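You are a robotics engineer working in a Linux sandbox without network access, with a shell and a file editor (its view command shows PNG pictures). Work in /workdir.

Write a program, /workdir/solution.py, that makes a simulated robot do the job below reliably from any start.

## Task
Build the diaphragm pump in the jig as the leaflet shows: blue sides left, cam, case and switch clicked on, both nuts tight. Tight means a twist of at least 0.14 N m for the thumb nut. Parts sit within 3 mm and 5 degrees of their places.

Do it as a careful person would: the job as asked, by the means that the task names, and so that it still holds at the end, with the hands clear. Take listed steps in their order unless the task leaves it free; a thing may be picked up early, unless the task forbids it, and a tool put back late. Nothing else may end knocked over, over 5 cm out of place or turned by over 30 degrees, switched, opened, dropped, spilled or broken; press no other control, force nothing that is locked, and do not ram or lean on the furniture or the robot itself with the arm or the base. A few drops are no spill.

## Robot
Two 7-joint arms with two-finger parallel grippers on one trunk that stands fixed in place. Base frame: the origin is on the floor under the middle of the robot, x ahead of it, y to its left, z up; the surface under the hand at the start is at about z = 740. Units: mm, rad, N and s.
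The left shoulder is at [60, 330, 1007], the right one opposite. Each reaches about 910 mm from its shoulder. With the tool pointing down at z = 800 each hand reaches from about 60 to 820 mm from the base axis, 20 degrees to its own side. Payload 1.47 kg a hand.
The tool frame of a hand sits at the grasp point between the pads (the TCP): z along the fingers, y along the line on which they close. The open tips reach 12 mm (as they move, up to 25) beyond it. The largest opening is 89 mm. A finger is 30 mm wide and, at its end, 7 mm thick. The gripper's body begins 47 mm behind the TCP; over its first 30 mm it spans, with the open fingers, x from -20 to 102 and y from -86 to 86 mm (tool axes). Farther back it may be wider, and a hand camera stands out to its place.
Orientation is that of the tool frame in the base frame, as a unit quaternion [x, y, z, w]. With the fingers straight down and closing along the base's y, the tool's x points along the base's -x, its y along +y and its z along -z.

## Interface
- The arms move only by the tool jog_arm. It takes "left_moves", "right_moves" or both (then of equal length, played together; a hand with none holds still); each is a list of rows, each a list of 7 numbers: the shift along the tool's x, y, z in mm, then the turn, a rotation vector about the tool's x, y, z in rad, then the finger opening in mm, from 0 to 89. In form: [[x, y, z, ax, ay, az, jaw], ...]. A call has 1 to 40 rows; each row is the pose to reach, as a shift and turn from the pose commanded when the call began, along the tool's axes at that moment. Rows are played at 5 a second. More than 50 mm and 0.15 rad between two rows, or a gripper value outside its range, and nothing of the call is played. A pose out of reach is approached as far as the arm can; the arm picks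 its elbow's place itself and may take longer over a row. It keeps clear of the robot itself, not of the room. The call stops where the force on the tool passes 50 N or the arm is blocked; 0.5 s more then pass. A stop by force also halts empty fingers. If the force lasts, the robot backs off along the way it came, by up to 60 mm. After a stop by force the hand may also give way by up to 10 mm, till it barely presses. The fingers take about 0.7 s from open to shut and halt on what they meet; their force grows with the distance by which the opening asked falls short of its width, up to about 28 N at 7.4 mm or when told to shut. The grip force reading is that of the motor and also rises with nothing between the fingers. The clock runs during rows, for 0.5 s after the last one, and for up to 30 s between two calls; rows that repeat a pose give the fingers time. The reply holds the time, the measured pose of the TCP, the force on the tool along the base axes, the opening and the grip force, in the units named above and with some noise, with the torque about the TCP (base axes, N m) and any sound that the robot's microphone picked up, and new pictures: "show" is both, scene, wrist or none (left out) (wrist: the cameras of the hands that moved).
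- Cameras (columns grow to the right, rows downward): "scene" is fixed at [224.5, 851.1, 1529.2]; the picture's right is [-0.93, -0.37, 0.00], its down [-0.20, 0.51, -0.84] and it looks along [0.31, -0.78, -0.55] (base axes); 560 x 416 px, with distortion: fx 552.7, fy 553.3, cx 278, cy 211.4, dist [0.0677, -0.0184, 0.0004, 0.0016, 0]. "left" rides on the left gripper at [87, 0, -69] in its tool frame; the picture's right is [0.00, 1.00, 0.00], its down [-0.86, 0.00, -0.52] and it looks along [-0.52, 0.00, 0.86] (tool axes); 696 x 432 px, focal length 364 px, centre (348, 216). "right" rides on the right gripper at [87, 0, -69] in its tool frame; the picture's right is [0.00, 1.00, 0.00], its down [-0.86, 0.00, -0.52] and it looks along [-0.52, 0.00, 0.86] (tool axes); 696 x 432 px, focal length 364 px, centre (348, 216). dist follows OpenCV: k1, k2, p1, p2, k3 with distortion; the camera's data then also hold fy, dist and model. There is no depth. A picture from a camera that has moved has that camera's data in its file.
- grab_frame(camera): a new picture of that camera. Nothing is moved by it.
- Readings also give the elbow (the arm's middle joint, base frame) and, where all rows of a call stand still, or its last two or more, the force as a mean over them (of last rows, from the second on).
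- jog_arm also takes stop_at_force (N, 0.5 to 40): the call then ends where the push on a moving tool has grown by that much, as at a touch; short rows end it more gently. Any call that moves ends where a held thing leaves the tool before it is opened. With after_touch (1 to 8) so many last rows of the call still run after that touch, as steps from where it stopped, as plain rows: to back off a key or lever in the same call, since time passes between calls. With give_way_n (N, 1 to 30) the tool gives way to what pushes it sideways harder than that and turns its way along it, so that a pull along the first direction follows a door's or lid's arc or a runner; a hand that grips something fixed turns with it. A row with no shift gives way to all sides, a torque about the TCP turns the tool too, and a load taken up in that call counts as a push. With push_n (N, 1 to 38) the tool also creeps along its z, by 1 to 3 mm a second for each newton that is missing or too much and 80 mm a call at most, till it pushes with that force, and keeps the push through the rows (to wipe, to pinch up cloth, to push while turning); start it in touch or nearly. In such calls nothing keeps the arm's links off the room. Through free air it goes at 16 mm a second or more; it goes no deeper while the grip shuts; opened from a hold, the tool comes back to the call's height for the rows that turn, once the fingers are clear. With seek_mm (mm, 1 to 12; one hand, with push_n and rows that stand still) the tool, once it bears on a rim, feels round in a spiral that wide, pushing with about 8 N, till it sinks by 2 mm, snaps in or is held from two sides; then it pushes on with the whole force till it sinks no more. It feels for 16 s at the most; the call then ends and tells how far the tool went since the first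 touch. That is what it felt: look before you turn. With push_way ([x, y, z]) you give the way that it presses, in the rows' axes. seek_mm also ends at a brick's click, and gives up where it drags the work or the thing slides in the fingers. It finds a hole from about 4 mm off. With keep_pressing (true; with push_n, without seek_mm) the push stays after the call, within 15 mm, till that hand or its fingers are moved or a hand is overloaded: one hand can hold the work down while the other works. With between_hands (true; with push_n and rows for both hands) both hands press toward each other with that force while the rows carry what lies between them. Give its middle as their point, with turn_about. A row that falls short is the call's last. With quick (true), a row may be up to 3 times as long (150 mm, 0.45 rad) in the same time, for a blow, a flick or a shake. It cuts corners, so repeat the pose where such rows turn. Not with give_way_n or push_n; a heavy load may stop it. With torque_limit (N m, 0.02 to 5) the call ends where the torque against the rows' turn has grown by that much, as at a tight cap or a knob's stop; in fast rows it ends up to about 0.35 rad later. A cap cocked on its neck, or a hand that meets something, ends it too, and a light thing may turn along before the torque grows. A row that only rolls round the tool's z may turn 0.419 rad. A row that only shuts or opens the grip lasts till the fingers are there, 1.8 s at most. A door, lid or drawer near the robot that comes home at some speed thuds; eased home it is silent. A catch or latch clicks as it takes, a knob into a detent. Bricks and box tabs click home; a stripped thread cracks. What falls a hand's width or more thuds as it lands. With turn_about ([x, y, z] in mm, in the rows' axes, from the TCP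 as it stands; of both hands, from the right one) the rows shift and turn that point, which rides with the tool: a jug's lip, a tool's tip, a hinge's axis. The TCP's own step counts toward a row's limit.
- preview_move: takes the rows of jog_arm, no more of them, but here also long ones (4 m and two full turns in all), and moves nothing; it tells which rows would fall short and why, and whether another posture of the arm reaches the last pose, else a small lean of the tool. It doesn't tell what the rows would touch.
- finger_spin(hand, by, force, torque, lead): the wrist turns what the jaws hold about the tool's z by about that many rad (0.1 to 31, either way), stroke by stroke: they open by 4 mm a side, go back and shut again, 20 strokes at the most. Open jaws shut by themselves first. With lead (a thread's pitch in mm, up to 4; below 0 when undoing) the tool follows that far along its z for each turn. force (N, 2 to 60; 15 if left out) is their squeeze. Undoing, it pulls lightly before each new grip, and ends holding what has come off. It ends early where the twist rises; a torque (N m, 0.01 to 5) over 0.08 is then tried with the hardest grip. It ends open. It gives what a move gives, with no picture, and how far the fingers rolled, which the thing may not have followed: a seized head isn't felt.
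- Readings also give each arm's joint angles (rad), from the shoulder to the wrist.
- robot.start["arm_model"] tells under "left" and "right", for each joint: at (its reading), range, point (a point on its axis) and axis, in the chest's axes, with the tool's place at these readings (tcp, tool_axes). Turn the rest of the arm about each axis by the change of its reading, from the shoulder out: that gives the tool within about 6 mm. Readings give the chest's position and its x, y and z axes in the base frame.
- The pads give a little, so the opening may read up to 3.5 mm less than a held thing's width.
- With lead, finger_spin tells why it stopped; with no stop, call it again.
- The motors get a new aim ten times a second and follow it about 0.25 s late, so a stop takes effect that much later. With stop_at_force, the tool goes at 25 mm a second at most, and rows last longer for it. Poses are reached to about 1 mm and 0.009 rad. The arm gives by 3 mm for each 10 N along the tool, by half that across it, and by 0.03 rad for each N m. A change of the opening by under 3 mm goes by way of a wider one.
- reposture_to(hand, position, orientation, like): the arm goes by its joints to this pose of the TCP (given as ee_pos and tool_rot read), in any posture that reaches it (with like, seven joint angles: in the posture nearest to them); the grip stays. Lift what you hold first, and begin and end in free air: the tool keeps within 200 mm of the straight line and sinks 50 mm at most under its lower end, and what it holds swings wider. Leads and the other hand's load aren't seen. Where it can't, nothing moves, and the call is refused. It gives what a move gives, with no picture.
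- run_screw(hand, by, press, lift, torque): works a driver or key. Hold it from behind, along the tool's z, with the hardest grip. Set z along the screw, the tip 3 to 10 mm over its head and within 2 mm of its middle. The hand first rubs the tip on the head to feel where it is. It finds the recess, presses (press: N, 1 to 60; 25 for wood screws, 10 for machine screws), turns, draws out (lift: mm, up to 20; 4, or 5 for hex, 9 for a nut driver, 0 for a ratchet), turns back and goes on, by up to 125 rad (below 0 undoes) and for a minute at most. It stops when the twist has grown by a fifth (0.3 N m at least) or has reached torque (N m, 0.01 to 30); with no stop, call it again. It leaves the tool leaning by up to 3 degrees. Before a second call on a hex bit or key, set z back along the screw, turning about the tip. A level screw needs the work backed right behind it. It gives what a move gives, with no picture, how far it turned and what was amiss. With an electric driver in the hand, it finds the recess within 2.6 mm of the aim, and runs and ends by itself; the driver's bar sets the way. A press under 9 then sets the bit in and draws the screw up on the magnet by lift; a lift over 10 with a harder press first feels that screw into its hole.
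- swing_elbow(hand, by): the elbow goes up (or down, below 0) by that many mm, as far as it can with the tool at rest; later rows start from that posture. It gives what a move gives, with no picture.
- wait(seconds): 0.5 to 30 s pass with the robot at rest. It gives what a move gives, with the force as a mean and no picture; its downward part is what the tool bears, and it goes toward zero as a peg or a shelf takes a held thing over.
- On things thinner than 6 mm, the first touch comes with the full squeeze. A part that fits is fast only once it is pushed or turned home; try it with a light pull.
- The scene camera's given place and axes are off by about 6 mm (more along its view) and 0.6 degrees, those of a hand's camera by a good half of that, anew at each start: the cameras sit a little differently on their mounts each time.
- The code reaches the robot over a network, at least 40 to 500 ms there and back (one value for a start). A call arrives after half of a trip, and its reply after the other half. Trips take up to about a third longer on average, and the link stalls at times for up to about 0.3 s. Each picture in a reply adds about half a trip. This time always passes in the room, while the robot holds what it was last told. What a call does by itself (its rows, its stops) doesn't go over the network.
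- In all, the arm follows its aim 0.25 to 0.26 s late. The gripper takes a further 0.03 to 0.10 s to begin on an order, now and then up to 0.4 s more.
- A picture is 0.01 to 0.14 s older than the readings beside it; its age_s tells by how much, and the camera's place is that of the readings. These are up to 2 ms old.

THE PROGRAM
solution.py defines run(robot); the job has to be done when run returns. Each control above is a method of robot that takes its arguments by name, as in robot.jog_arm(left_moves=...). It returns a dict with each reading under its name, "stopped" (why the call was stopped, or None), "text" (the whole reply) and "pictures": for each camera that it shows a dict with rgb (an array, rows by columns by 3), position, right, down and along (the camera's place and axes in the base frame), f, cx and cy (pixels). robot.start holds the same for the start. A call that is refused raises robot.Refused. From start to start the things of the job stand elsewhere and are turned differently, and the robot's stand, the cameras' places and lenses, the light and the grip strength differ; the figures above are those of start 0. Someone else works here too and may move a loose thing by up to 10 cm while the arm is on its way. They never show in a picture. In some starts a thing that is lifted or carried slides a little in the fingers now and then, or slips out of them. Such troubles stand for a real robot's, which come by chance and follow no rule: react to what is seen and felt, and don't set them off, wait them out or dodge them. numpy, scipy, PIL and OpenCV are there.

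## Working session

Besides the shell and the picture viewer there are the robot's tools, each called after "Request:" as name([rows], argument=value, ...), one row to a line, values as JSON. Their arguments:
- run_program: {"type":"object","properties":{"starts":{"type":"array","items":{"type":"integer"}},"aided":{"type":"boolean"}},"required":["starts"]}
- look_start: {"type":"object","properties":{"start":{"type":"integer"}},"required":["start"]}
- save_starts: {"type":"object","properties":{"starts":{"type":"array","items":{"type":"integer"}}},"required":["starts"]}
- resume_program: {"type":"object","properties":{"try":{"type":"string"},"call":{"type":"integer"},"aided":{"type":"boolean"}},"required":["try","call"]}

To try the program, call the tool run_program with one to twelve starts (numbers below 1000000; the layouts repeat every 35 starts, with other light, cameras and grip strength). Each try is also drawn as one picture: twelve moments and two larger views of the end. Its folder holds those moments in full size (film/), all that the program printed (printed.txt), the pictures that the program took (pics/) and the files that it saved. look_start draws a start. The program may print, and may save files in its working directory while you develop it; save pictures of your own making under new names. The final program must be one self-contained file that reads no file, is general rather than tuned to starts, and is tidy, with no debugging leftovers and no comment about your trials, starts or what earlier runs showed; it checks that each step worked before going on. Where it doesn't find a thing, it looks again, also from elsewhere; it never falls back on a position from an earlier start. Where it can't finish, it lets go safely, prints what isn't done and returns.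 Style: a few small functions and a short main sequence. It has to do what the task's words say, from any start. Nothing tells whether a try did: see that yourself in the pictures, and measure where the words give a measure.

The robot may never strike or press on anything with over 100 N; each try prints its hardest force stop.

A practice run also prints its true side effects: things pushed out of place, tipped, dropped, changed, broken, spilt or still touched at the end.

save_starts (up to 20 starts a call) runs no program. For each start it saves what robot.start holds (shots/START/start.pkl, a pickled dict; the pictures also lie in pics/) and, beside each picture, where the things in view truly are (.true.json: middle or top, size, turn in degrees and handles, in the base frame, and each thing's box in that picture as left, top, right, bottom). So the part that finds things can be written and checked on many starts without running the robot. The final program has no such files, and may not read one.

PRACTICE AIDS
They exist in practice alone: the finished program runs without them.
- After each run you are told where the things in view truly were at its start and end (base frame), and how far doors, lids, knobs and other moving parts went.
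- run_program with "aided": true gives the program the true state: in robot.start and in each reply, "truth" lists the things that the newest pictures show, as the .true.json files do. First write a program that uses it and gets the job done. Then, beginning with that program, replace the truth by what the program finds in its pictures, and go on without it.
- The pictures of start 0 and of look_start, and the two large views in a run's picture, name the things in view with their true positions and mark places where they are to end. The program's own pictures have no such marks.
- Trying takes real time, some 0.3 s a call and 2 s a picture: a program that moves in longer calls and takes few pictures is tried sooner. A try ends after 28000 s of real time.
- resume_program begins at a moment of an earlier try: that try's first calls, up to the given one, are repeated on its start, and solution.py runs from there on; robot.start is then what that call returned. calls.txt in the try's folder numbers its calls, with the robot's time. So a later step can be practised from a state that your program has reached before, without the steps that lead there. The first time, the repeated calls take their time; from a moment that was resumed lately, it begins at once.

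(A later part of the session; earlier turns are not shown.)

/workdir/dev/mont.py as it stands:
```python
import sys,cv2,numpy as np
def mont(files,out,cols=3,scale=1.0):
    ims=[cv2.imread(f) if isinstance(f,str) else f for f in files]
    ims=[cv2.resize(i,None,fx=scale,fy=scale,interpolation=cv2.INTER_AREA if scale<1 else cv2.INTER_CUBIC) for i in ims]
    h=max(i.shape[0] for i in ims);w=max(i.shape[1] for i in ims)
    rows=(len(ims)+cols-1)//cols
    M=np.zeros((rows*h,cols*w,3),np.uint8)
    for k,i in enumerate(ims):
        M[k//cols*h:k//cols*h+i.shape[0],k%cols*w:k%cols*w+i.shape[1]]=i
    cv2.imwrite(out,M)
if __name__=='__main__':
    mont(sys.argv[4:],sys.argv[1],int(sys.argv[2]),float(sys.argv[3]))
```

View /workdir/view/a.png

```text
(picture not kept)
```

```bash
cd /workdir; cat > dev/v3.py <<'E'
import pickle,glob,numpy as np,cv2,json
from scipy.spatial.transform import Rotation as Rot
np.set_printoptions(precision=2,suppress=True,linewidth=150)
def fk(m,q):
    R=np.eye(3);t=np.zeros(3)
    for a,p,x,x0 in zip(m['axis'],m['point'],q,m['at']):
        a=np.array(a);a=a/np.linalg.norm(a);Q=Rot.from_rotvec(a*(x-x0)).as_matrix()
        t=t+R@(p-Q@p);R=R@Q
    return R@m['tcp']+t+[0,0,1007],R@np.array(m['tool_axes']).T
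d=pickle.load(open('shots/0/start.pkl','rb'))
for f in sorted(glob.glob('runs/004_start0/*.pkl')):
    p,r=pickle.load(open(f,'rb'))
    side='left' if np.linalg.norm(p['position']-r['left_ee_pos'])<130 else 'right'
    R=Rot.from_quat(r[side+'_tool_rot']).as_matrix()
    P,Q=fk(d['arm_model'][side],r[side+'_joint angles'])
    print(f[16:30],side,R.T@(p['position']-r[side+'_ee_pos']),1000*(R.T@p['along']),P-r[side+'_ee_pos'],Rot.from_matrix(Q@R.T).as_rotvec()*1000)
m=d['arm_model']['left'];P=np.array(m['point']+[m['tcp']]);print(np.linalg.norm(np.diff(P,axis=0),axis=1))
for side in ('left','right'):
  m=d['arm_model'][side]
  R=np.eye(3);t=np.zeros(3)
  for a,p,x0 in zip(m['axis'],m['point'],m['at']):
    print(R@a,R@p+t)
    a=np.array(a);a=a/np.linalg.norm(a);Q=Rot.from_rotvec(a*(-x0)).as_matrix();t=t+R@(p-Q@p);R=R@Q
  print(fk(m,np.zeros(7)))
E
python3 dev/v3.py
```

```text
blue_inlet_val right [ 86.    -0.27 -68.3 ] [-517.     -0.48  856.01] [-0.49  0.53 -0.06] [ 2.01 -0.08  0.01]
blue_inlet_val right [ 86.25  -0.93 -68.32] [-516.83   -1.27  856.06] [ 0.52 -0.27  0.64] [ 2.41 -1.07 -1.84]
brass_cam7_0.p left [ 87.13  -0.23 -69.62] [-517.12   -0.73  855.93] [ 0.01 -0.3   0.7 ] [ 0.18 -1.22  0.12]
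brass_cam7_1.p left [ 86.74  -0.2  -69.13] [-517.14   -0.79  855.9 ] [-0.22 -0.54 -0.27] [-0.85 -0.47 -1.54]
crank_case8_0. left [ 86.82  -0.34 -69.45] [-515.48   -1.49  856.87] [ 0.3  -0.21  0.21] [-1.06  1.24  1.47]
crank_case8_1. left [ 86.43  -0.43 -69.63] [-515.7    -0.88  856.78] [-0.17 -0.32  0.6 ] [0.24 1.21 1.44]
diaphragm_hold left [ 86.89  -0.48 -69.12] [-516.77    0.02  856.12] [-0.06  0.34 -0.1 ] [2.07 0.5  1.85]
diaphragm_hold left [ 86.29  -0.13 -69.11] [-516.95   -1.53  856.04] [-0.23 -0.62  0.09] [ 0.9  -0.77 -1.41]
jig_0.pkl right [ 85.9   -0.03 -68.4 ] [-516.4    -1.13  856.4 ] [-0.67  0.69  0.05] [-0.17  0.16  1.99]
jig_1.pkl right [ 85.89  -0.39 -68.6 ] [-515.54   -2.15  856.9 ] [-0.75  0.53 -0.78] [-2.62  1.43  0.11]
large_motor0_0 left [ 87.   -0.2 -69.2] [-516.6   -1.5  856.3] [-0.3  -0.48 -0.07] [ 0.68 -0.38 -0.3 ]
large_motor0_1 left [ 86.77  -0.25 -69.2 ] [-516.85   -1.18  856.1 ] [-0.03 -0.48  0.21] [-0.76 -0.55  1.48]
pressure_switc right [ 85.96  -0.38 -68.27] [-515.9    -0.32  856.64] [-0.26  0.    0.04] [0.24 0.7  1.43]
pressure_switc right [ 86.29  -0.91 -68.25] [-515.69    0.51  856.73] [-0.24 -0.13  0.33] [0.16 0.18 1.58]
pump_head6_0.p right [ 85.74   0.19 -68.23] [-516.72   -1.25  856.17] [-0.    0.28  0.63] [-0.59 -1.02 -0.21]
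pump_head6_1.p right [ 85.84  -0.37 -68.18] [-517.09   -1.37  855.89] [-0.03 -0.23 -0.01] [ 0.65 -0.27 -1.65]
red_outlet_val right [ 85.7   -0.17 -68.6 ] [-515.7    -0.57  856.71] [ 0.39 -0.38  0.21] [0.56 0.57 0.16]
red_outlet_val right [ 86.13  -0.54 -68.17] [-517.42   -2.26  855.72] [-0.18 -0.46 -0.38] [-0.24 -0.81 -2.28]
thumb_nut10_0. right [ 85.7   -0.23 -68.4 ] [-515.6    -1.88  856.8 ] [-0.09  0.36  0.23] [1.18 0.29 0.02]
thumb_nut10_1. right [ 86.32  -0.5  -68.4 ] [-515.93   -2.56  856.66] [ 0.27 -0.21  0.32] [-1.42 -2.29 -1.28]
thumb_nut9_0.p right [ 85.54   0.13 -68.43] [-515.82   -2.47  856.77] [-0.25  0.6   0.27] [ 1.04  1.56 -1.33]
thumb_nut9_1.p right [ 86.44  -0.69 -68.39] [-516.54   -1.8   856.34] [-0.2  -0.18 -0.05] [ 0.06 -0.15 -2.26]
valve_plate3_0 right [ 85.76  -0.21 -68.17] [-515.99   -0.45  856.54] [0.02 0.53 0.61] [ 0.71 -1.31 -0.13]
valve_plate3_1 right [ 85.79  -0.67 -68.28] [-515.64   -2.7   856.86] [-0.07  0.63 -0.37] [-0.81  0.1  -0.08]
wobble_plate1_ right [ 85.76   0.   -68.17] [-515.69   -1.7   856.73] [-0.07  0.63  0.49] [ 0.15 -0.06 -0.21]
wobble_plate1_ right [ 85.91  -0.84 -68.11] [-516.6    -0.92  856.13] [-0.37  0.76  0.01] [ 0.99 -0.98  1.92]
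[  0.   292.95  52.52 351.13   0.   123.22 149.8 ]
[ 0.  0. -1.] [ 60. 330.   0.]
[-0.  1.  0.] [ 60. 330.   0.]
[-0. -0. -1.] [ 60.01 330.02 292.95]
[-0.  1.  0.] [112.53 330.04 292.95]
[-0.  0. -1.] [ 35.07 330.01 635.43]
[-0.  1.  0.] [ 35.07 330.01 635.43]
[-0.  0. -1.] [-40.9  329.96 732.44]
(array([ -40.88,  329.97, 1889.24]), array([[-1.,  0.,  0.],
       [-0., -1., -0.],
       [ 0., -0.,  1.]]))
[0. 0. 1.] [  60. -330.    0.]
[-0.  1.  0.] [  60. -330.    0.]
[ 0. -0.  1.] [  59.99 -329.97  293.04]
[-0.  1.  0.] [ 112.52 -329.94  292.99]
[ 0. -0.  1.] [  35.09 -329.97  635.43]
[-0.  1.  0.] [  35.09 -329.97  635.43]
[ 0. -0.  1.] [ -40.97 -330.02  732.42]
(array([ -41.02, -330.04, 1889.22]), array([[-1.,  0.,  0.],
       [-0., -1., -0.],
       [ 0., -0.,  1.]]))
```

```bash
cd /workdir; cat > dev/v4.py <<'E'
import pickle,glob,numpy as np,cv2,json,sys
sys.path.insert(0,'dev');from mont import mont
def ortho(p,z,x0,x1,y0,y1,s):
    X,Y=np.meshgrid(np.arange(x1,x0,-s),np.arange(y1,y0,-s),indexing='ij')
    D=np.stack([X,Y,np.full_like(X,z)],-1)-p['position']
    w=D@p['along'];a=D@p['right']/w;b=D@p['down']/w
    if 'dist' in p:
        r=a*a+b*b;k=1+p['dist'][0]*r+p['dist'][1]*r*r;a=a*k;b=b*k
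    return cv2.remap(p['rgb'][...,::-1].copy(),(a*p['f']+p['cx']-.5).astype('f4'),(b*p['f']+p['cy']-.5).astype('f4'),cv2.INTER_CUBIC)
if __name__=='__main__':
  ims=[]
  for s in range(35):
    d=pickle.load(open(f'shots/{s}/start.pkl','rb'))
    im=ortho(d['pictures']['right'],746.,300.,950.,-420.,400.,2.)
    im2=ortho(d['pictures']['left'],746.,300.,950.,-420.,400.,2.)
    m=im.sum(2)==0;m[:,:110]=True;m&=im2.sum(2)>0;im[m]=im2[m]
    im=np.clip(im*1.4,0,255).astype('u1')
    for y in (330,-330): cv2.circle(im,((400-y)//2,(950-60)//2),715//2,(0,255,255))
    cv2.putText(im,str(s),(3,15),0,.6,(0,0,255),2);ims.append(im)
  mont(ims[:20],'view/a.png',4,1);mont(ims[20:],'view/b.png',4,1)
E
python3 dev/v4.py
```

```text
(no output)
```

View /workdir/view/a.png

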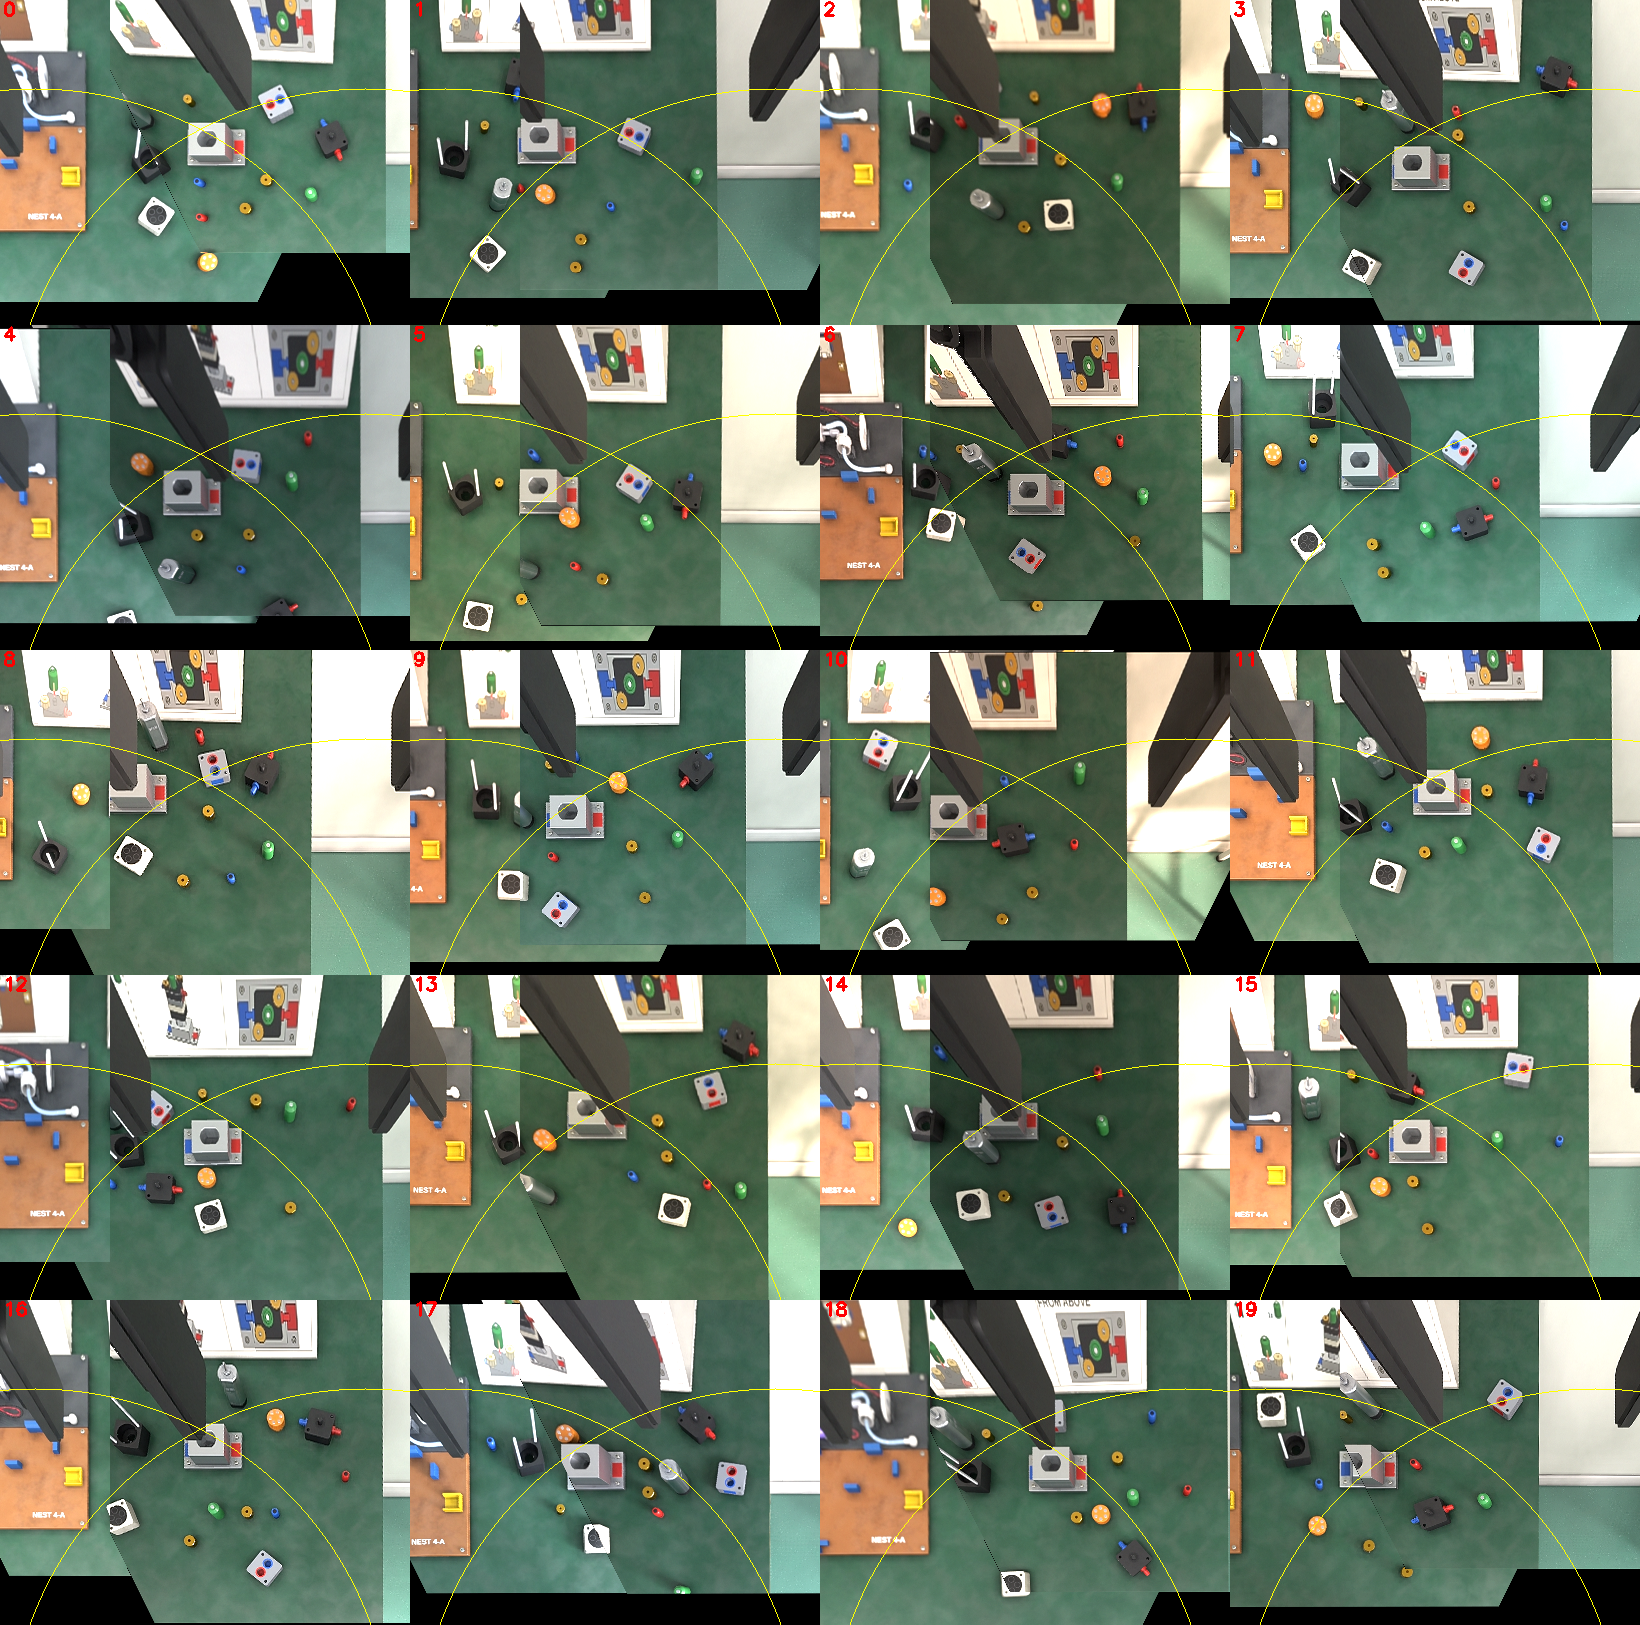

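```bash
cd /workdir; cat > dev/base.py <<'E'
import numpy as np, cv2, pickle, json
from scipy.spatial.transform import Rotation as Rot
from scipy.optimize import least_squares
np.set_printoptions(precision=2,suppress=True,linewidth=150)
def down(yaw,lean=0):
    return Rot.from_euler('ZY',[yaw,-lean]).as_matrix()@np.diag([-1.,1,-1])
def fk(m,q):
    R=np.eye(3);t=np.zeros(3);pts=[]
    for a,p,x,x0 in zip(m['axis'],m['point'],q,m['at']):
        pts.append(R@p+t+[0,0,1007])
        a=np.array(a);a=a/np.linalg.norm(a);Q=Rot.from_rotvec(a*(x-x0)).as_matrix()
        t=t+R@(p-Q@p);R=R@Q
    return R@m['tcp']+t+[0,0,1007],R@np.array(m['tool_axes']).T,pts
class Arm:
    def __init__(s,robot,side):
        s.r=robot;s.side=side;s.jaw=min(89,robot.start[side+'_width']);s.sync(robot.start)
    def sync(s,r):
        s.last=r
        s.p=np.array(r[s.side+'_ee_pos'],float);s.R=Rot.from_quat(r[s.side+'_tool_rot']).as_matrix()
        s.q=np.array(r[s.side+'_joint angles'])
    def rows(s,p,R,jaw,step=45):
        d=s.R.T@(p-s.p);w=Rot.from_matrix(s.R.T@R).as_rotvec()
        n=int(max(1,np.ceil(np.linalg.norm(d)/step),np.ceil(np.linalg.norm(w)/.14)))
        return [[float(x) for x in (*(d*k/n),*(w*k/n),jaw)] for k in range(1,n+1)]
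    def go(s,p=None,R=None,jaw=None,step=45,hold=0,**kw):
        p=s.p if p is None else np.array(p,float);R=s.R if R is None else R
        jaw=s.jaw if jaw is None else jaw
        rows=s.rows(p,R,jaw,step);rows+=rows[-1:]*hold
        r=s.r.jog_arm(**{s.side+'_moves':rows},**kw)
        s.jaw=jaw;s.sync(r)
        print(s.side,p,'err',s.p-p,Rot.from_matrix(s.R@R.T).as_rotvec()*1000,r['stopped'],s.q,r[s.side+'_width'],r[s.side+'_force'])
        return r
    def pic(s,name):
        r=s.r.grab_frame(camera=s.side)
        pickle.dump((r['pictures'][s.side],{k:v for k,v in s.last.items() if k!='pictures'}),open(name+'.pkl','wb'))
        return r['pictures'][s.side]
    def posture(s,p,R,like):
        r=s.r.reposture_to(hand=s.side,position=list(map(float,p)),orientation=list(map(float,Rot.from_matrix(R).as_quat())),like=like)
        s.sync(r);print(r['text'])
CAM=np.array([87.,0,-69]); ALONG=np.array([-.5165,0,.8563])
def cam_pose(target,dist,R):
    return np.array(target,float)-R@(ALONG*dist+CAM)
E
cat dev/base.py > solution.py; cat >> solution.py <<'E'
def run(robot):
    L=Arm(robot,'left');R=Arm(robot,'right')
    L.posture([450,330,950],down(0),[-0.9,.8,1.3,2.0,-.9,1.1,-2.3])
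    print(robot.preview_move(left_moves=[[-300,0,100,0,0,0,89],[-400,0,100,0,0,0,89]]))
    print(robot.preview_move(left_moves=[[0,0,100,0,0,-2,89],[0,0,100,0,0,-4,89]]))
    J=np.array([655,-30,760.])
    k=0
    for A,sg in ((R,-1),(L,1)):
        for yaw,lean,dist,off in ((0,0,260,0),(0,0,160,0),(0,0,140,40),(0,0,140,-40),(.8,0,150,0),(1.57,0,150,0),(1.57,-.3,160,0),(1.57,.2,190,0),(2.3,0,150,0),(3.14,0,150,0),(1.57,0,230,0),(0,-.2,160,0),(0,.3,200,0)):
            Q=down(sg*yaw,lean)
            if A is L and yaw>2.5: continue
            A.go(cam_pose(J+Q[:,1]*off,dist,Q),Q,hold=2);A.pic(f'jig_{A.side}_{k}');k+=1
        A.go([*A.p[:2],900]);A.go([450,330*sg,950],down(0))
    R.go([450,-230,790],down(0))
    for w in (89,70,52,34,22,14,0):
        R.go([450,-230,770],down(0),jaw=w,hold=3)
        R.go([450,-230,740],step=1,stop_at_force=3)
        r=R.go(hold=3);print('TOUCH',w,R.p,r['right_mean force'])
    print(r['text'])
    R.go([450,-100,860],down(0),jaw=89)
    Q=down(-np.pi/2,1.0)
    L.go([450,330,950],down(-.3))
    L.go(cam_pose([450,-100,880],300,Q),Q)
    for yaw in (0,-np.pi/2):
        for w in (89,52,22,0) if yaw else (89,22):
            R.go([450,-100,860],down(yaw),jaw=w,hold=4);L.last=R.last;L.pic(f'grip_{yaw:.0f}_{w}')
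E
```

```text
(no output)
```

Request:
run_program(starts=[0], aided=true)

```text
start 0: the program ran to its end; ended at 129 s after 94 calls; force stops 0; side effects: none; picture: runs/005_start0/film.png
truly, at the start (base frame, mm): large motor middle [715.0, 124.0, 772.0], turned 113.0 degrees; wobble plate middle [430.0, -7.0, 748.0], turned 107.0 degrees; diaphragm holder middle [521.0, 93.0, 747.0], turned 146.0 degrees; valve plate middle [747.0, -146.0, 746.0], turned 117.0 degrees; blue inlet valve middle [587.0, 5.0, 748.0], turned 171.0 degrees; red outlet valve middle [517.0, 0.0, 748.0], turned -25.0 degrees; pump head middle [673.0, -258.0, 751.0], turned -154.0 degrees; brass cam middle [754.0, 30.0, 745.0], turned 76.0 degrees; crank case middle [625.0, 106.0, 775.0], turned 34.0 degrees; thumb nut middle [534.0, -88.0, 747.0], turned -44.0 degrees; thumb nut middle [591.0, -129.0, 747.0], turned 128.0 degrees; pressure switch middle [562.0, -219.0, 753.0], turned -111.0 degrees; piped intake weight middle [707.0, 264.0, 757.0], turned 90.0 degrees; short intake tube middle [712.0, 315.0, 760.0]; piped bottle collar middle [743.0, 342.0, 770.0], turned -90.0 degrees; leaded lamp plate middle [767.0, 305.0, 770.0], turned -90.0 degrees
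truly, at the end (base frame, mm): large motor middle [715.0, 124.0, 772.0], turned 113.0 degrees; wobble plate middle [430.0, -7.0, 748.0], turned 107.0 degrees; diaphragm holder middle [521.0, 93.0, 747.0], turned 146.0 degrees; valve plate middle [747.0, -146.0, 746.0], turned 117.0 degrees; blue inlet valve middle [587.0, 5.0, 748.0], turned 171.0 degrees; red outlet valve middle [517.0, 0.0, 748.0], turned -25.0 degrees; pump head middle [673.0, -258.0, 751.0], turned -154.0 degrees; brass cam middle [754.0, 30.0, 745.0], turned 76.0 degrees; crank case middle [625.0, 106.0, 775.0], turned 34.0 degrees; thumb nut middle [534.0, -88.0, 747.0], turned -44.0 degrees; thumb nut middle [591.0, -129.0, 747.0], turned 128.0 degrees; pressure switch middle [562.0, -219.0, 753.0], turned -111.0 degrees; piped intake weight middle [707.0, 264.0, 757.0], turned 90.0 degrees; short intake tube middle [712.0, 315.0, 760.0]; piped bottle collar middle [743.0, 342.0, 770.0], turned -90.0 degrees; leaded lamp plate middle [767.0, 305.0, 770.0], turned -90.0 degrees
[ 0.1 -0.7 24.5] [0. 0. 0.] stopped in row 8 (right hand): the force on the tool changed by as much as was asked; the commanded pose now lies on the row's line, as far along as the tool got [-0.96  0.51  1.15  2.44 -0.82  0.65 -2.3 ] 0.1 [0.2, 0.0, 0.2]
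right [ 450.1 -230.7  764.5] err [0. 0. 0.] [0. 0. 0.] None [-0.96  0.51  1.15  2.44 -0.82  0.65 -2.3 ] 0.1 [-0.3, -0.7, 0.0]
TOUCH 0 [ 450.1 -230.7  764.5] [-0.06, -0.23, 0.16]
time_s: 109.6
left_ee_pos: [450.6, 328.9, 950.2]
left_tool_rot: [0.0, 1.0, 0.001, 0.003]
left_force: [0.5, -0.4, 0.4]
left_mean force: [-0.02, -0.22, -0.08]
left_wrist_torque: [-0.03, 0.01, 0.0]
left_width: 88.9
left_grasp_force: 0.0
left_joint angles: [-1.827, 0.674, 2.018, 2.311, -0.642, 1.234, -2.608]
left_elbow: [63.6, 500.7, 1251.6]
right_ee_pos: [450.1, -230.7, 764.5]
right_tool_rot: [0.0, 1.0, 0.0, 0.0]
right_force: [-0.3, -0.7, 0.0]
right_mean force: [-0.06, -0.23, 0.16]
right_wrist_torque: [-0.04, 0.01, 0.02]
right_width: 0.1
right_grasp_force: 22.1
right_joint angles: [-0.962, 0.506, 1.147, 2.442, -0.824, 0.648, -2.299]
right_elbow: [189.1, -432.3, 1255.2]
right joints allow a turn about the tool's z of: [5.934, -0.873]
chest position: [-0.0, -0.0, 1007.0]
chest axes: [[1.0, 0.0, 0.0], [0.0, 1.0, 0.0], [0.0, 0.0, 1.0]]
right [ 450. -100.  860.] err [ 1.1  0.9 -0.1] [-6.  2. -4.] None [-0.77  0.45  1.37  2.22 -0.57  0.91 -2.18] 88.9 [1.0, 0.2, 0.2]
left [450. 330. 950.] err [ 0.3 -0.6 -0.9] [-2.28 -1.68  2.91] None [-1.77  0.75  1.99  2.3  -0.7   1.28 -2.85] 88.9 [-0.8, -0.5, 0.3]
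left [450.    94.82 924.34] err [-1.2  96.18 10.76] [349.72 258.03 472.32] None [-1.33  2.06  2.    2.48 -1.43  1.6  -3.06] 88.9 [-0.4, -0.5, -0.1]
right [ 450. -100.  860.] err [-0.5  0.3 -0.1] [ 6. -6.  0.] None [-0.8   0.45  1.39  2.24 -0.57  0.89 -2.19] 88.9 [0.1, 0.1, 0.5]
right [ 450. -100.  860.] err [-0.1 -0.2 -0.6] [-6.  4.  4.] None [-0.78  0.45  1.38  2.23 -0.57  0.91 -2.19] 21.6 [-0.5, 0.2, -0.2]
right [ 450. -100.  860.] err [-0.6 -0.1 -0.2] [ 2.83  0.   -2.83] None [-0.55  0.2   1.1   2.26 -0.24  0.8  -0.85] 88.8 [-0.3, 0.1, -0.2]
right [ 450. -100.  860.] err [0.5 0.1 0.7] [ 2.83  0.   -2.83] None [-0.55  0.2   1.1   2.26 -0.25  0.81 -0.85] 52.2 [-0.4, 0.1, -0.1]
right [ 450. -100.  860.] err [-0.4 -0.3 -0.2] [ 4.24 -1.41  7.07] None [-0.55  0.2   1.1   2.26 -0.25  0.8  -0.86] 21.7 [-1.3, 0.0, -0.7]
right [ 450. -100.  860.] err [0.5 0.1 0.3] [-5.66  2.83 -0.  ] None [-0.54  0.21  1.09  2.25 -0.26  0.82 -0.84] 0.2 [0.0, -0.8, -0.6]
```

```bash
cd /workdir; cut -c1-420 runs/005_start0/printed.txt | head -75 | tail -56 | grep -v "^right_\|^left_\|^chest"; grep TOUCH runs/005_start0/printed.txt; python3 -c "
import pickle,cv2,sys,glob
sys.path.insert(0,'dev')
from mont import mont
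ims=[pickle.load(open(f,'rb'))[0]['rgb'][::-1,::-1,::-1].copy() for f in sorted(glob.glob('runs/005_start0/grip*pkl'))]
mont(ims,'view/a.png',2,1)
"
```

```text
{'stopped': None, 'text': 'left hand would fall short: row 2 (row 2: the arm is stretched; short by 73.0 mm and 0.0 rad; no clear posture reaches the last pose from here; it does with the tool turned by [0.0, -0.524, 0.0] rad about the base axes)', 'left hand would fall short': 'row 2 (row 2: the arm is stretched; short by 73.0 mm and 0.0 rad; no clear posture reaches the last pose from here; it does with the tool tu
{'stopped': None, 'text': 'every row is in reach', 'every row is in reach': '', 'truth': [{'name': 'large motor', 'centre': [715.0, 124.0, 772.0], 'size': [35.0, 30.0, 64.0], 'yaw': 113.0, 'tilt': 0, 'foot_top_z': [740.0, 804.0]}, {'name': 'wobble plate', 'centre': [430.0, -7.0, 748.0], 'size': [34.0, 34.0, 17.0], 'yaw': 107.0, 'tilt': 0, 'foot_top_z': [740.0, 757.0]}, {'name': 'diaphragm holder', 'centre': [521.0, 9
right [607.71 -30.   913.64] err [ 0.39  0.2  -0.34] [0. 0. 0.] None [-0.15  0.83  1.01  1.36 -0.7   1.33 -2.27] 88.7 [0.1, -0.1, -0.1]
right [659.36 -30.   828.01] err [-0.76 -0.4   0.99] [ 0. -2.  0.] None [-0.03  1.04  0.88  1.16 -0.78  1.26 -2.33] 88.7 [0.5, 0.3, 0.2]
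right [669.69  10.   810.88] err [ 0.91  0.7  -0.68] [0. 4. 0.] None [ 0.15  1.18  0.84  0.9  -0.78  1.33 -2.35] 88.7 [0.4, 0.2, 0.3]
right [669.69 -70.   810.88] err [-0.49 -0.7   0.12] [ 0. -4. -2.] None [-0.13  1.05  0.91  1.23 -0.82  1.22 -2.36] 88.7 [0.8, -0.4, 0.2]
right [661.64 -36.83 819.44] err [-0.14 -0.17 -0.24] [-2.9   3.4  -1.12] None [ 0.01  1.01  0.78  1.18 -0.69  1.22 -1.57] 88.7 [1.3, 0.6, 0.3]
right [655.01 -39.52 819.44] err [0.19 0.32 0.26] [ 1.42 -4.24  2.03] None [ 0.03  0.94  0.69  1.25 -0.6   1.15 -0.83] 88.7 [0.7, 0.0, 0.8]
right [655.02 -54.26 823.68] err [-0.32 -0.04  0.32] [ 1.   -0.42  2.  ] None [-0.25  0.92  0.84  1.48 -0.45  0.89 -0.98] 88.7 [0.1, 0.1, 0.4]
right [654.98  -0.47 849.62] err [ 0.22  0.07 -0.12] [ 4.46 -0.14 -2.2 ] None [ 0.35  1.1   0.56  0.77 -0.65  1.51 -0.82] 88.7 [0.0, 0.0, -0.5]
right [648.65 -37.1  819.44] err [-0.35 -0.1  -0.14] [-8.74  4.85 -1.08] None [ 0.09  0.9   0.58  1.27 -0.5   1.13 -0.12] 88.7 [-0.1, -0.1, -0.3]
right [645.48 -30.02 819.44] err [ 0.52 -0.68  0.26] [4.   4.   2.41] None [ 0.19  0.85  0.43  1.28 -0.36  1.08  0.65] 88.7 [0.7, 0.2, -0.7]
right [654.97   1.79 887.95] err [-0.87  0.41  0.45] [ 0.   -5.66 -3.63] None [ 0.16  0.95  0.69  1.01 -0.56  1.35 -0.82] 88.7 [0.1, 0.5, 0.2]
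right [672.78 -30.   825.79] err [-2.68  2.2   6.01] [  -8.81  -23.37 -127.86] None [ 0.3   1.34  0.77  0.36 -0.64  1.68 -2.46] 88.7 [0.2, -0.1, -0.1]
right [609.21 -30.   852.88] err [-0.51  0.   -1.28] [0.   2.91 0.  ] None [-0.23  0.73  0.94  1.75 -0.99  0.87 -1.99] 88.7 [-0.1, -0.8, -0.1]
right [608.7 -30.  900. ] err [-0.2  0.3  0.1] [ 0.3   0.   -1.98] None [-0.26  0.66  1.    1.72 -0.9   0.95 -2.06] 88.7 [0.3, -0.2, 0.0]
right [ 450. -330.  950.] err [ 0.5 -0.6  1.3] [ 0. -4.  6.] None [-1.84  0.67  2.02  2.31 -0.64  1.23 -2.62] 88.7 [-0.7, -0.1, 0.4]
left [607.71 -30.   913.64] err [-1.01 -0.3  -2.64] [2. 8. 2.] None [-0.05  1.17  1.4   1.12 -1.13  1.61 -2.1 ] 88.9 [0.6, -0.3, 0.1]
left [659.36 -30.   828.01] err [1.14 0.3  0.19] [-2. -2.  0.] None [ 0.09  1.32  1.27  0.85 -1.19  1.51 -2.24] 88.9 [0.4, -0.1, 0.0]
left [669.69  10.   810.88] err [-0.79 -0.8   1.12] [ 0. -4. -4.] None [-0.05  1.34  1.31  0.99 -1.23  1.48 -2.24] 88.9 [-0.3, -0.7, 0.0]
left [669.69 -70.   810.88] err [-0.79 13.3   0.72] [2. 0. 0.] None [ 0.41  1.43  1.17  0.35 -1.15  1.57 -2.41] 88.9 [0.7, -0.4, 0.5]
left [661.64 -23.17 819.44] err [-0.04 -0.53 -0.24] [ 2.62 -1.06  1.12] None [ 0.1   1.26  1.11  0.89 -1.04  1.44 -1.47] 88.9 [0.2, -0.5, 0.1]
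left [655.01 -20.48 819.44] err [ 0.09 -0.12 -0.04] [-5.66  5.66 -2.03] None [ 0.07  1.22  1.06  0.96 -0.98  1.39 -0.69] 88.9 [-0.6, -0.7, -0.4]
left [655.02  -5.74 823.68] err [-0.12  0.54 -0.18] [ 0.4  -1.82 -1.79] None [-0.26  1.23  1.22  1.3  -0.95  1.11 -0.71] 88.9 [0.0, -0.2, 1.1]
left [654.98 -59.53 849.62] err [-0.38 10.53 -5.52] [-102.41   -1.23   -0.75] None [ 0.43  1.33  0.96  0.39 -0.99  1.64 -0.82] 88.9 [0.0, -0.8, 0.8]
left [648.65 -22.9  819.44] err [-0.15  1.1  -0.34] [ 5.48 -2.45  1.08] None [ 0.09  1.13  0.92  1.03 -0.84  1.32  0.03] 88.9 [0.4, 0.5, 0.6]
left [654.97 -61.79 887.95] err [-0.87 -0.01  1.05] [-5.66  0.   -2.03] None [ 0.47  1.28  0.85  0.32 -0.81  1.64 -0.87] 88.9 [-1.1, 0.6, -0.6]
left [672.78 -30.   825.79] err [-14.88 -22.3   46.41] [ 113.53 -114.78 1174.05] None [ 0.42  1.28  0.75  0.37 -0.66  1.6  -1.29] 88.9 [0.4, 0.1, -0.3]
left [609.21 -30.   852.88] err [-0.51 -0.6  -0.58] [-2.28  0.93  1.68] None [-0.04  0.81  0.89  1.58 -1.    0.96 -1.94] 88.9 [-0.7, -0.8, 0.2]
left [608.7 -30.6 900. ] err [0.1 0.2 0.6] [-0.3   0.    1.98] None [-0.06  0.74  0.94  1.55 -0.93  1.03 -2.  ] 88.9 [0.5, 0.7, -0.7]
left [450. 330. 950.] err [0.  0.1 0.5] [ 2. -6.  0.] None [-1.83  0.68  2.02  2.31 -0.64  1.23 -2.61] 88.9 [-0.3, 0.6, -0.3]
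right [ 450. -230.  790.] err [ 0.5  0.  -0.4] [-4.  8. -4.] None [-1.07  0.48  1.29  2.44 -0.74  0.72 -2.35] 88.7 [0.1, 0.4, -0.7]
right [ 450. -230.  770.] err [ 0.5 -0.5 -0.3] [2. 0. 4.] None [-0.99  0.51  1.18  2.44 -0.81  0.66 -2.31] 88.7 [-0.5, -0.2, 0.2]
right [ 450. -230.  740.] err [-0.1  0.8 12.3] [-2. -0.  0.] stopped in row 21 (right hand): the force on the tool changed by as much as was asked; the commanded pose now lies on the row's line, as far along as the tool got [-0.92  0.54  1.09  2.44 -0.88  0.63 -2.26] 88.7 [0.2, -0.4, 0.8]
right [ 449.9 -229.2  752.3] err [-0.2 -0.8  0. ] [0. 0. 0.] None [-0.92  0.54  1.09  2.44 -0.88  0.63 -2.27] 88.7 [-0.2, -0.5, 0.6]
TOUCH 89 [ 449.7 -230.   752.3] [0.17, 0.08, 0.28]
right [ 450. -230.  770.] err [ 0.4  0.4 -0.6] [ 2. -4. -4.] None [-0.98  0.5   1.18  2.44 -0.81  0.65 -2.3 ] 70.0 [-1.0, -0.4, 0.3]
right [ 450. -230.  740.] err [-0.1  0.8 18.9] [-2.  2. -0.] stopped in row 14 (right hand): the force on the tool changed by as much as was asked; the commanded pose now lies on the row's line, as far along as the tool got [-0.94  0.52  1.12  2.44 -0.85  0.64 -2.27] 70.0 [0.0, -1.1, 0.1]
right [ 449.9 -229.2  758.9] err [0. 0. 0.] [-0. -2. -0.] None [-0.94  0.52  1.12  2.44 -0.85  0.64 -2.27] 70.0 [-0.2, 0.6, 0.4]
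TOUCH 70 [ 449.9 -229.2  758.9] [0.29, 0.23, 0.16]
right [ 450. -230.  770.] err [ 0.4 -0.7 -1. ] [ 2. -4.  2.] None [-0.99  0.5   1.17  2.44 -0.81  0.65 -2.31] 52.1 [0.3, 0.1, -0.6]
right [ 450. -230.  740.] err [-0.2 -0.2 22.5] [-2.  2. -0.] stopped in row 10 (right hand): the force on the tool changed by as much as was asked; the commanded pose now lies on the row's line, as far along as the tool got [-0.96  0.51  1.14  2.44 -0.84  0.64 -2.29] 52.1 [0.3, 0.4, -0.1]
right [ 449.8 -230.2  762.5] err [-0.1  0.   0. ] [-0.  0.  2.] None [-0.96  0.51  1.14  2.44 -0.84  0.64 -2.29] 52.1 [-0.4, -0.6, 0.4]
TOUCH 52 [ 449.7 -230.2  762.5] [0.53, -0.37, 0.41]
right [ 450. -230.  770.] err [-0.3  0.1  0.1] [10.  0.  2.] None [-1.    0.5   1.18  2.44 -0.8   0.65 -2.32] 34.1 [0.5, 0.7, -1.0]
right [ 450. -230.  740.] err [-0.4 -0.5 24.8] [-0.   -0.01  2.  ] stopped in row 8 (right hand): the force on the tool changed by as much as was asked; the commanded pose now lies on the row's line, as far along as the tool got [-0.97  0.51  1.15  2.44 -0.82  0.65 -2.31] 34.1 [0.0, 0.2, -0.6]
right [ 449.6 -230.5  764.8] err [0.  0.1 0. ] [0. 0. 0.] None [-0.98  0.51  1.15  2.44 -0.82  0.65 -2.31] 34.1 [-0.9, 0.1, 0.4]
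TOUCH 34 [ 449.6 -230.4  764.8] [0.11, -0.02, 0.01]
right [ 450. -230.  770.] err [0.6 0.5 0. ] [-4.  4. -6.] None [-0.98  0.5   1.17  2.44 -0.8   0.67 -2.31] 22.1 [0.3, 0.2, -0.6]
right [ 450. -230.  740.] err [ 0.6  0.5 25.4] [0. 0. 0.] stopped in row 7 (right hand): the force on the tool changed by as much as was asked; the commanded pose now lies on the row's line, as far along as the tool got [-0.96  0.51  1.15  2.43 -0.82  0.66 -2.29] 22.1 [-0.1, -0.7, -0.1]
right [ 450.6 -229.5  765.4] err [0. 0. 0.] [0. 0. 0.] None [-0.96  0.51  1.15  2.43 -0.82  0.66 -2.29] 22.1 [-0.3, -0.4, -0.6]
TOUCH 22 [ 450.6 -229.5  765.4] [0.07, -0.01, 0.14]
right [ 450. -230.  770.] err [ 0.1  0.  -0.5] [0. 0. 0.] None [-0.98  0.5   1.17  2.44 -0.81  0.66 -2.31] 14.0 [0.2, -0.3, -0.8]
right [ 450. -230.  740.] err [-0.3 -0.5 25.1] [0. 0. 0.] stopped in row 7 (right hand): the force on the tool changed by as much as was asked; the commanded pose now lies on the row's line, as far along as the tool got [-0.97  0.51  1.15  2.44 -0.82  0.65 -2.3 ] 14.0 [-0.4, 1.0, -0.4]
right [ 449.7 -230.5  765.1] err [0. 0. 0.] [0. 0. 0.] None [-0.96  0.51  1.15  2.44 -0.82  0.65 -2.3 ] 14.0 [0.6, -0.4, -0.4]
TOUCH 14 [ 449.7 -230.5  765.1] [-0.07, 0.15, 0.14]
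TOUCH 89 [ 449.7 -230.   752.3] [0.17, 0.08, 0.28]
TOUCH 70 [ 449.9 -229.2  758.9] [0.29, 0.23, 0.16]
TOUCH 52 [ 449.7 -230.2  762.5] [0.53, -0.37, 0.41]
TOUCH 34 [ 449.6 -230.4  764.8] [0.11, -0.02, 0.01]
TOUCH 22 [ 450.6 -229.5  765.4] [0.07, -0.01, 0.14]
TOUCH 14 [ 449.7 -230.5  765.1] [-0.07, 0.15, 0.14]
TOUCH 0 [ 450.1 -230.7  764.5] [-0.06, -0.23, 0.16]
```

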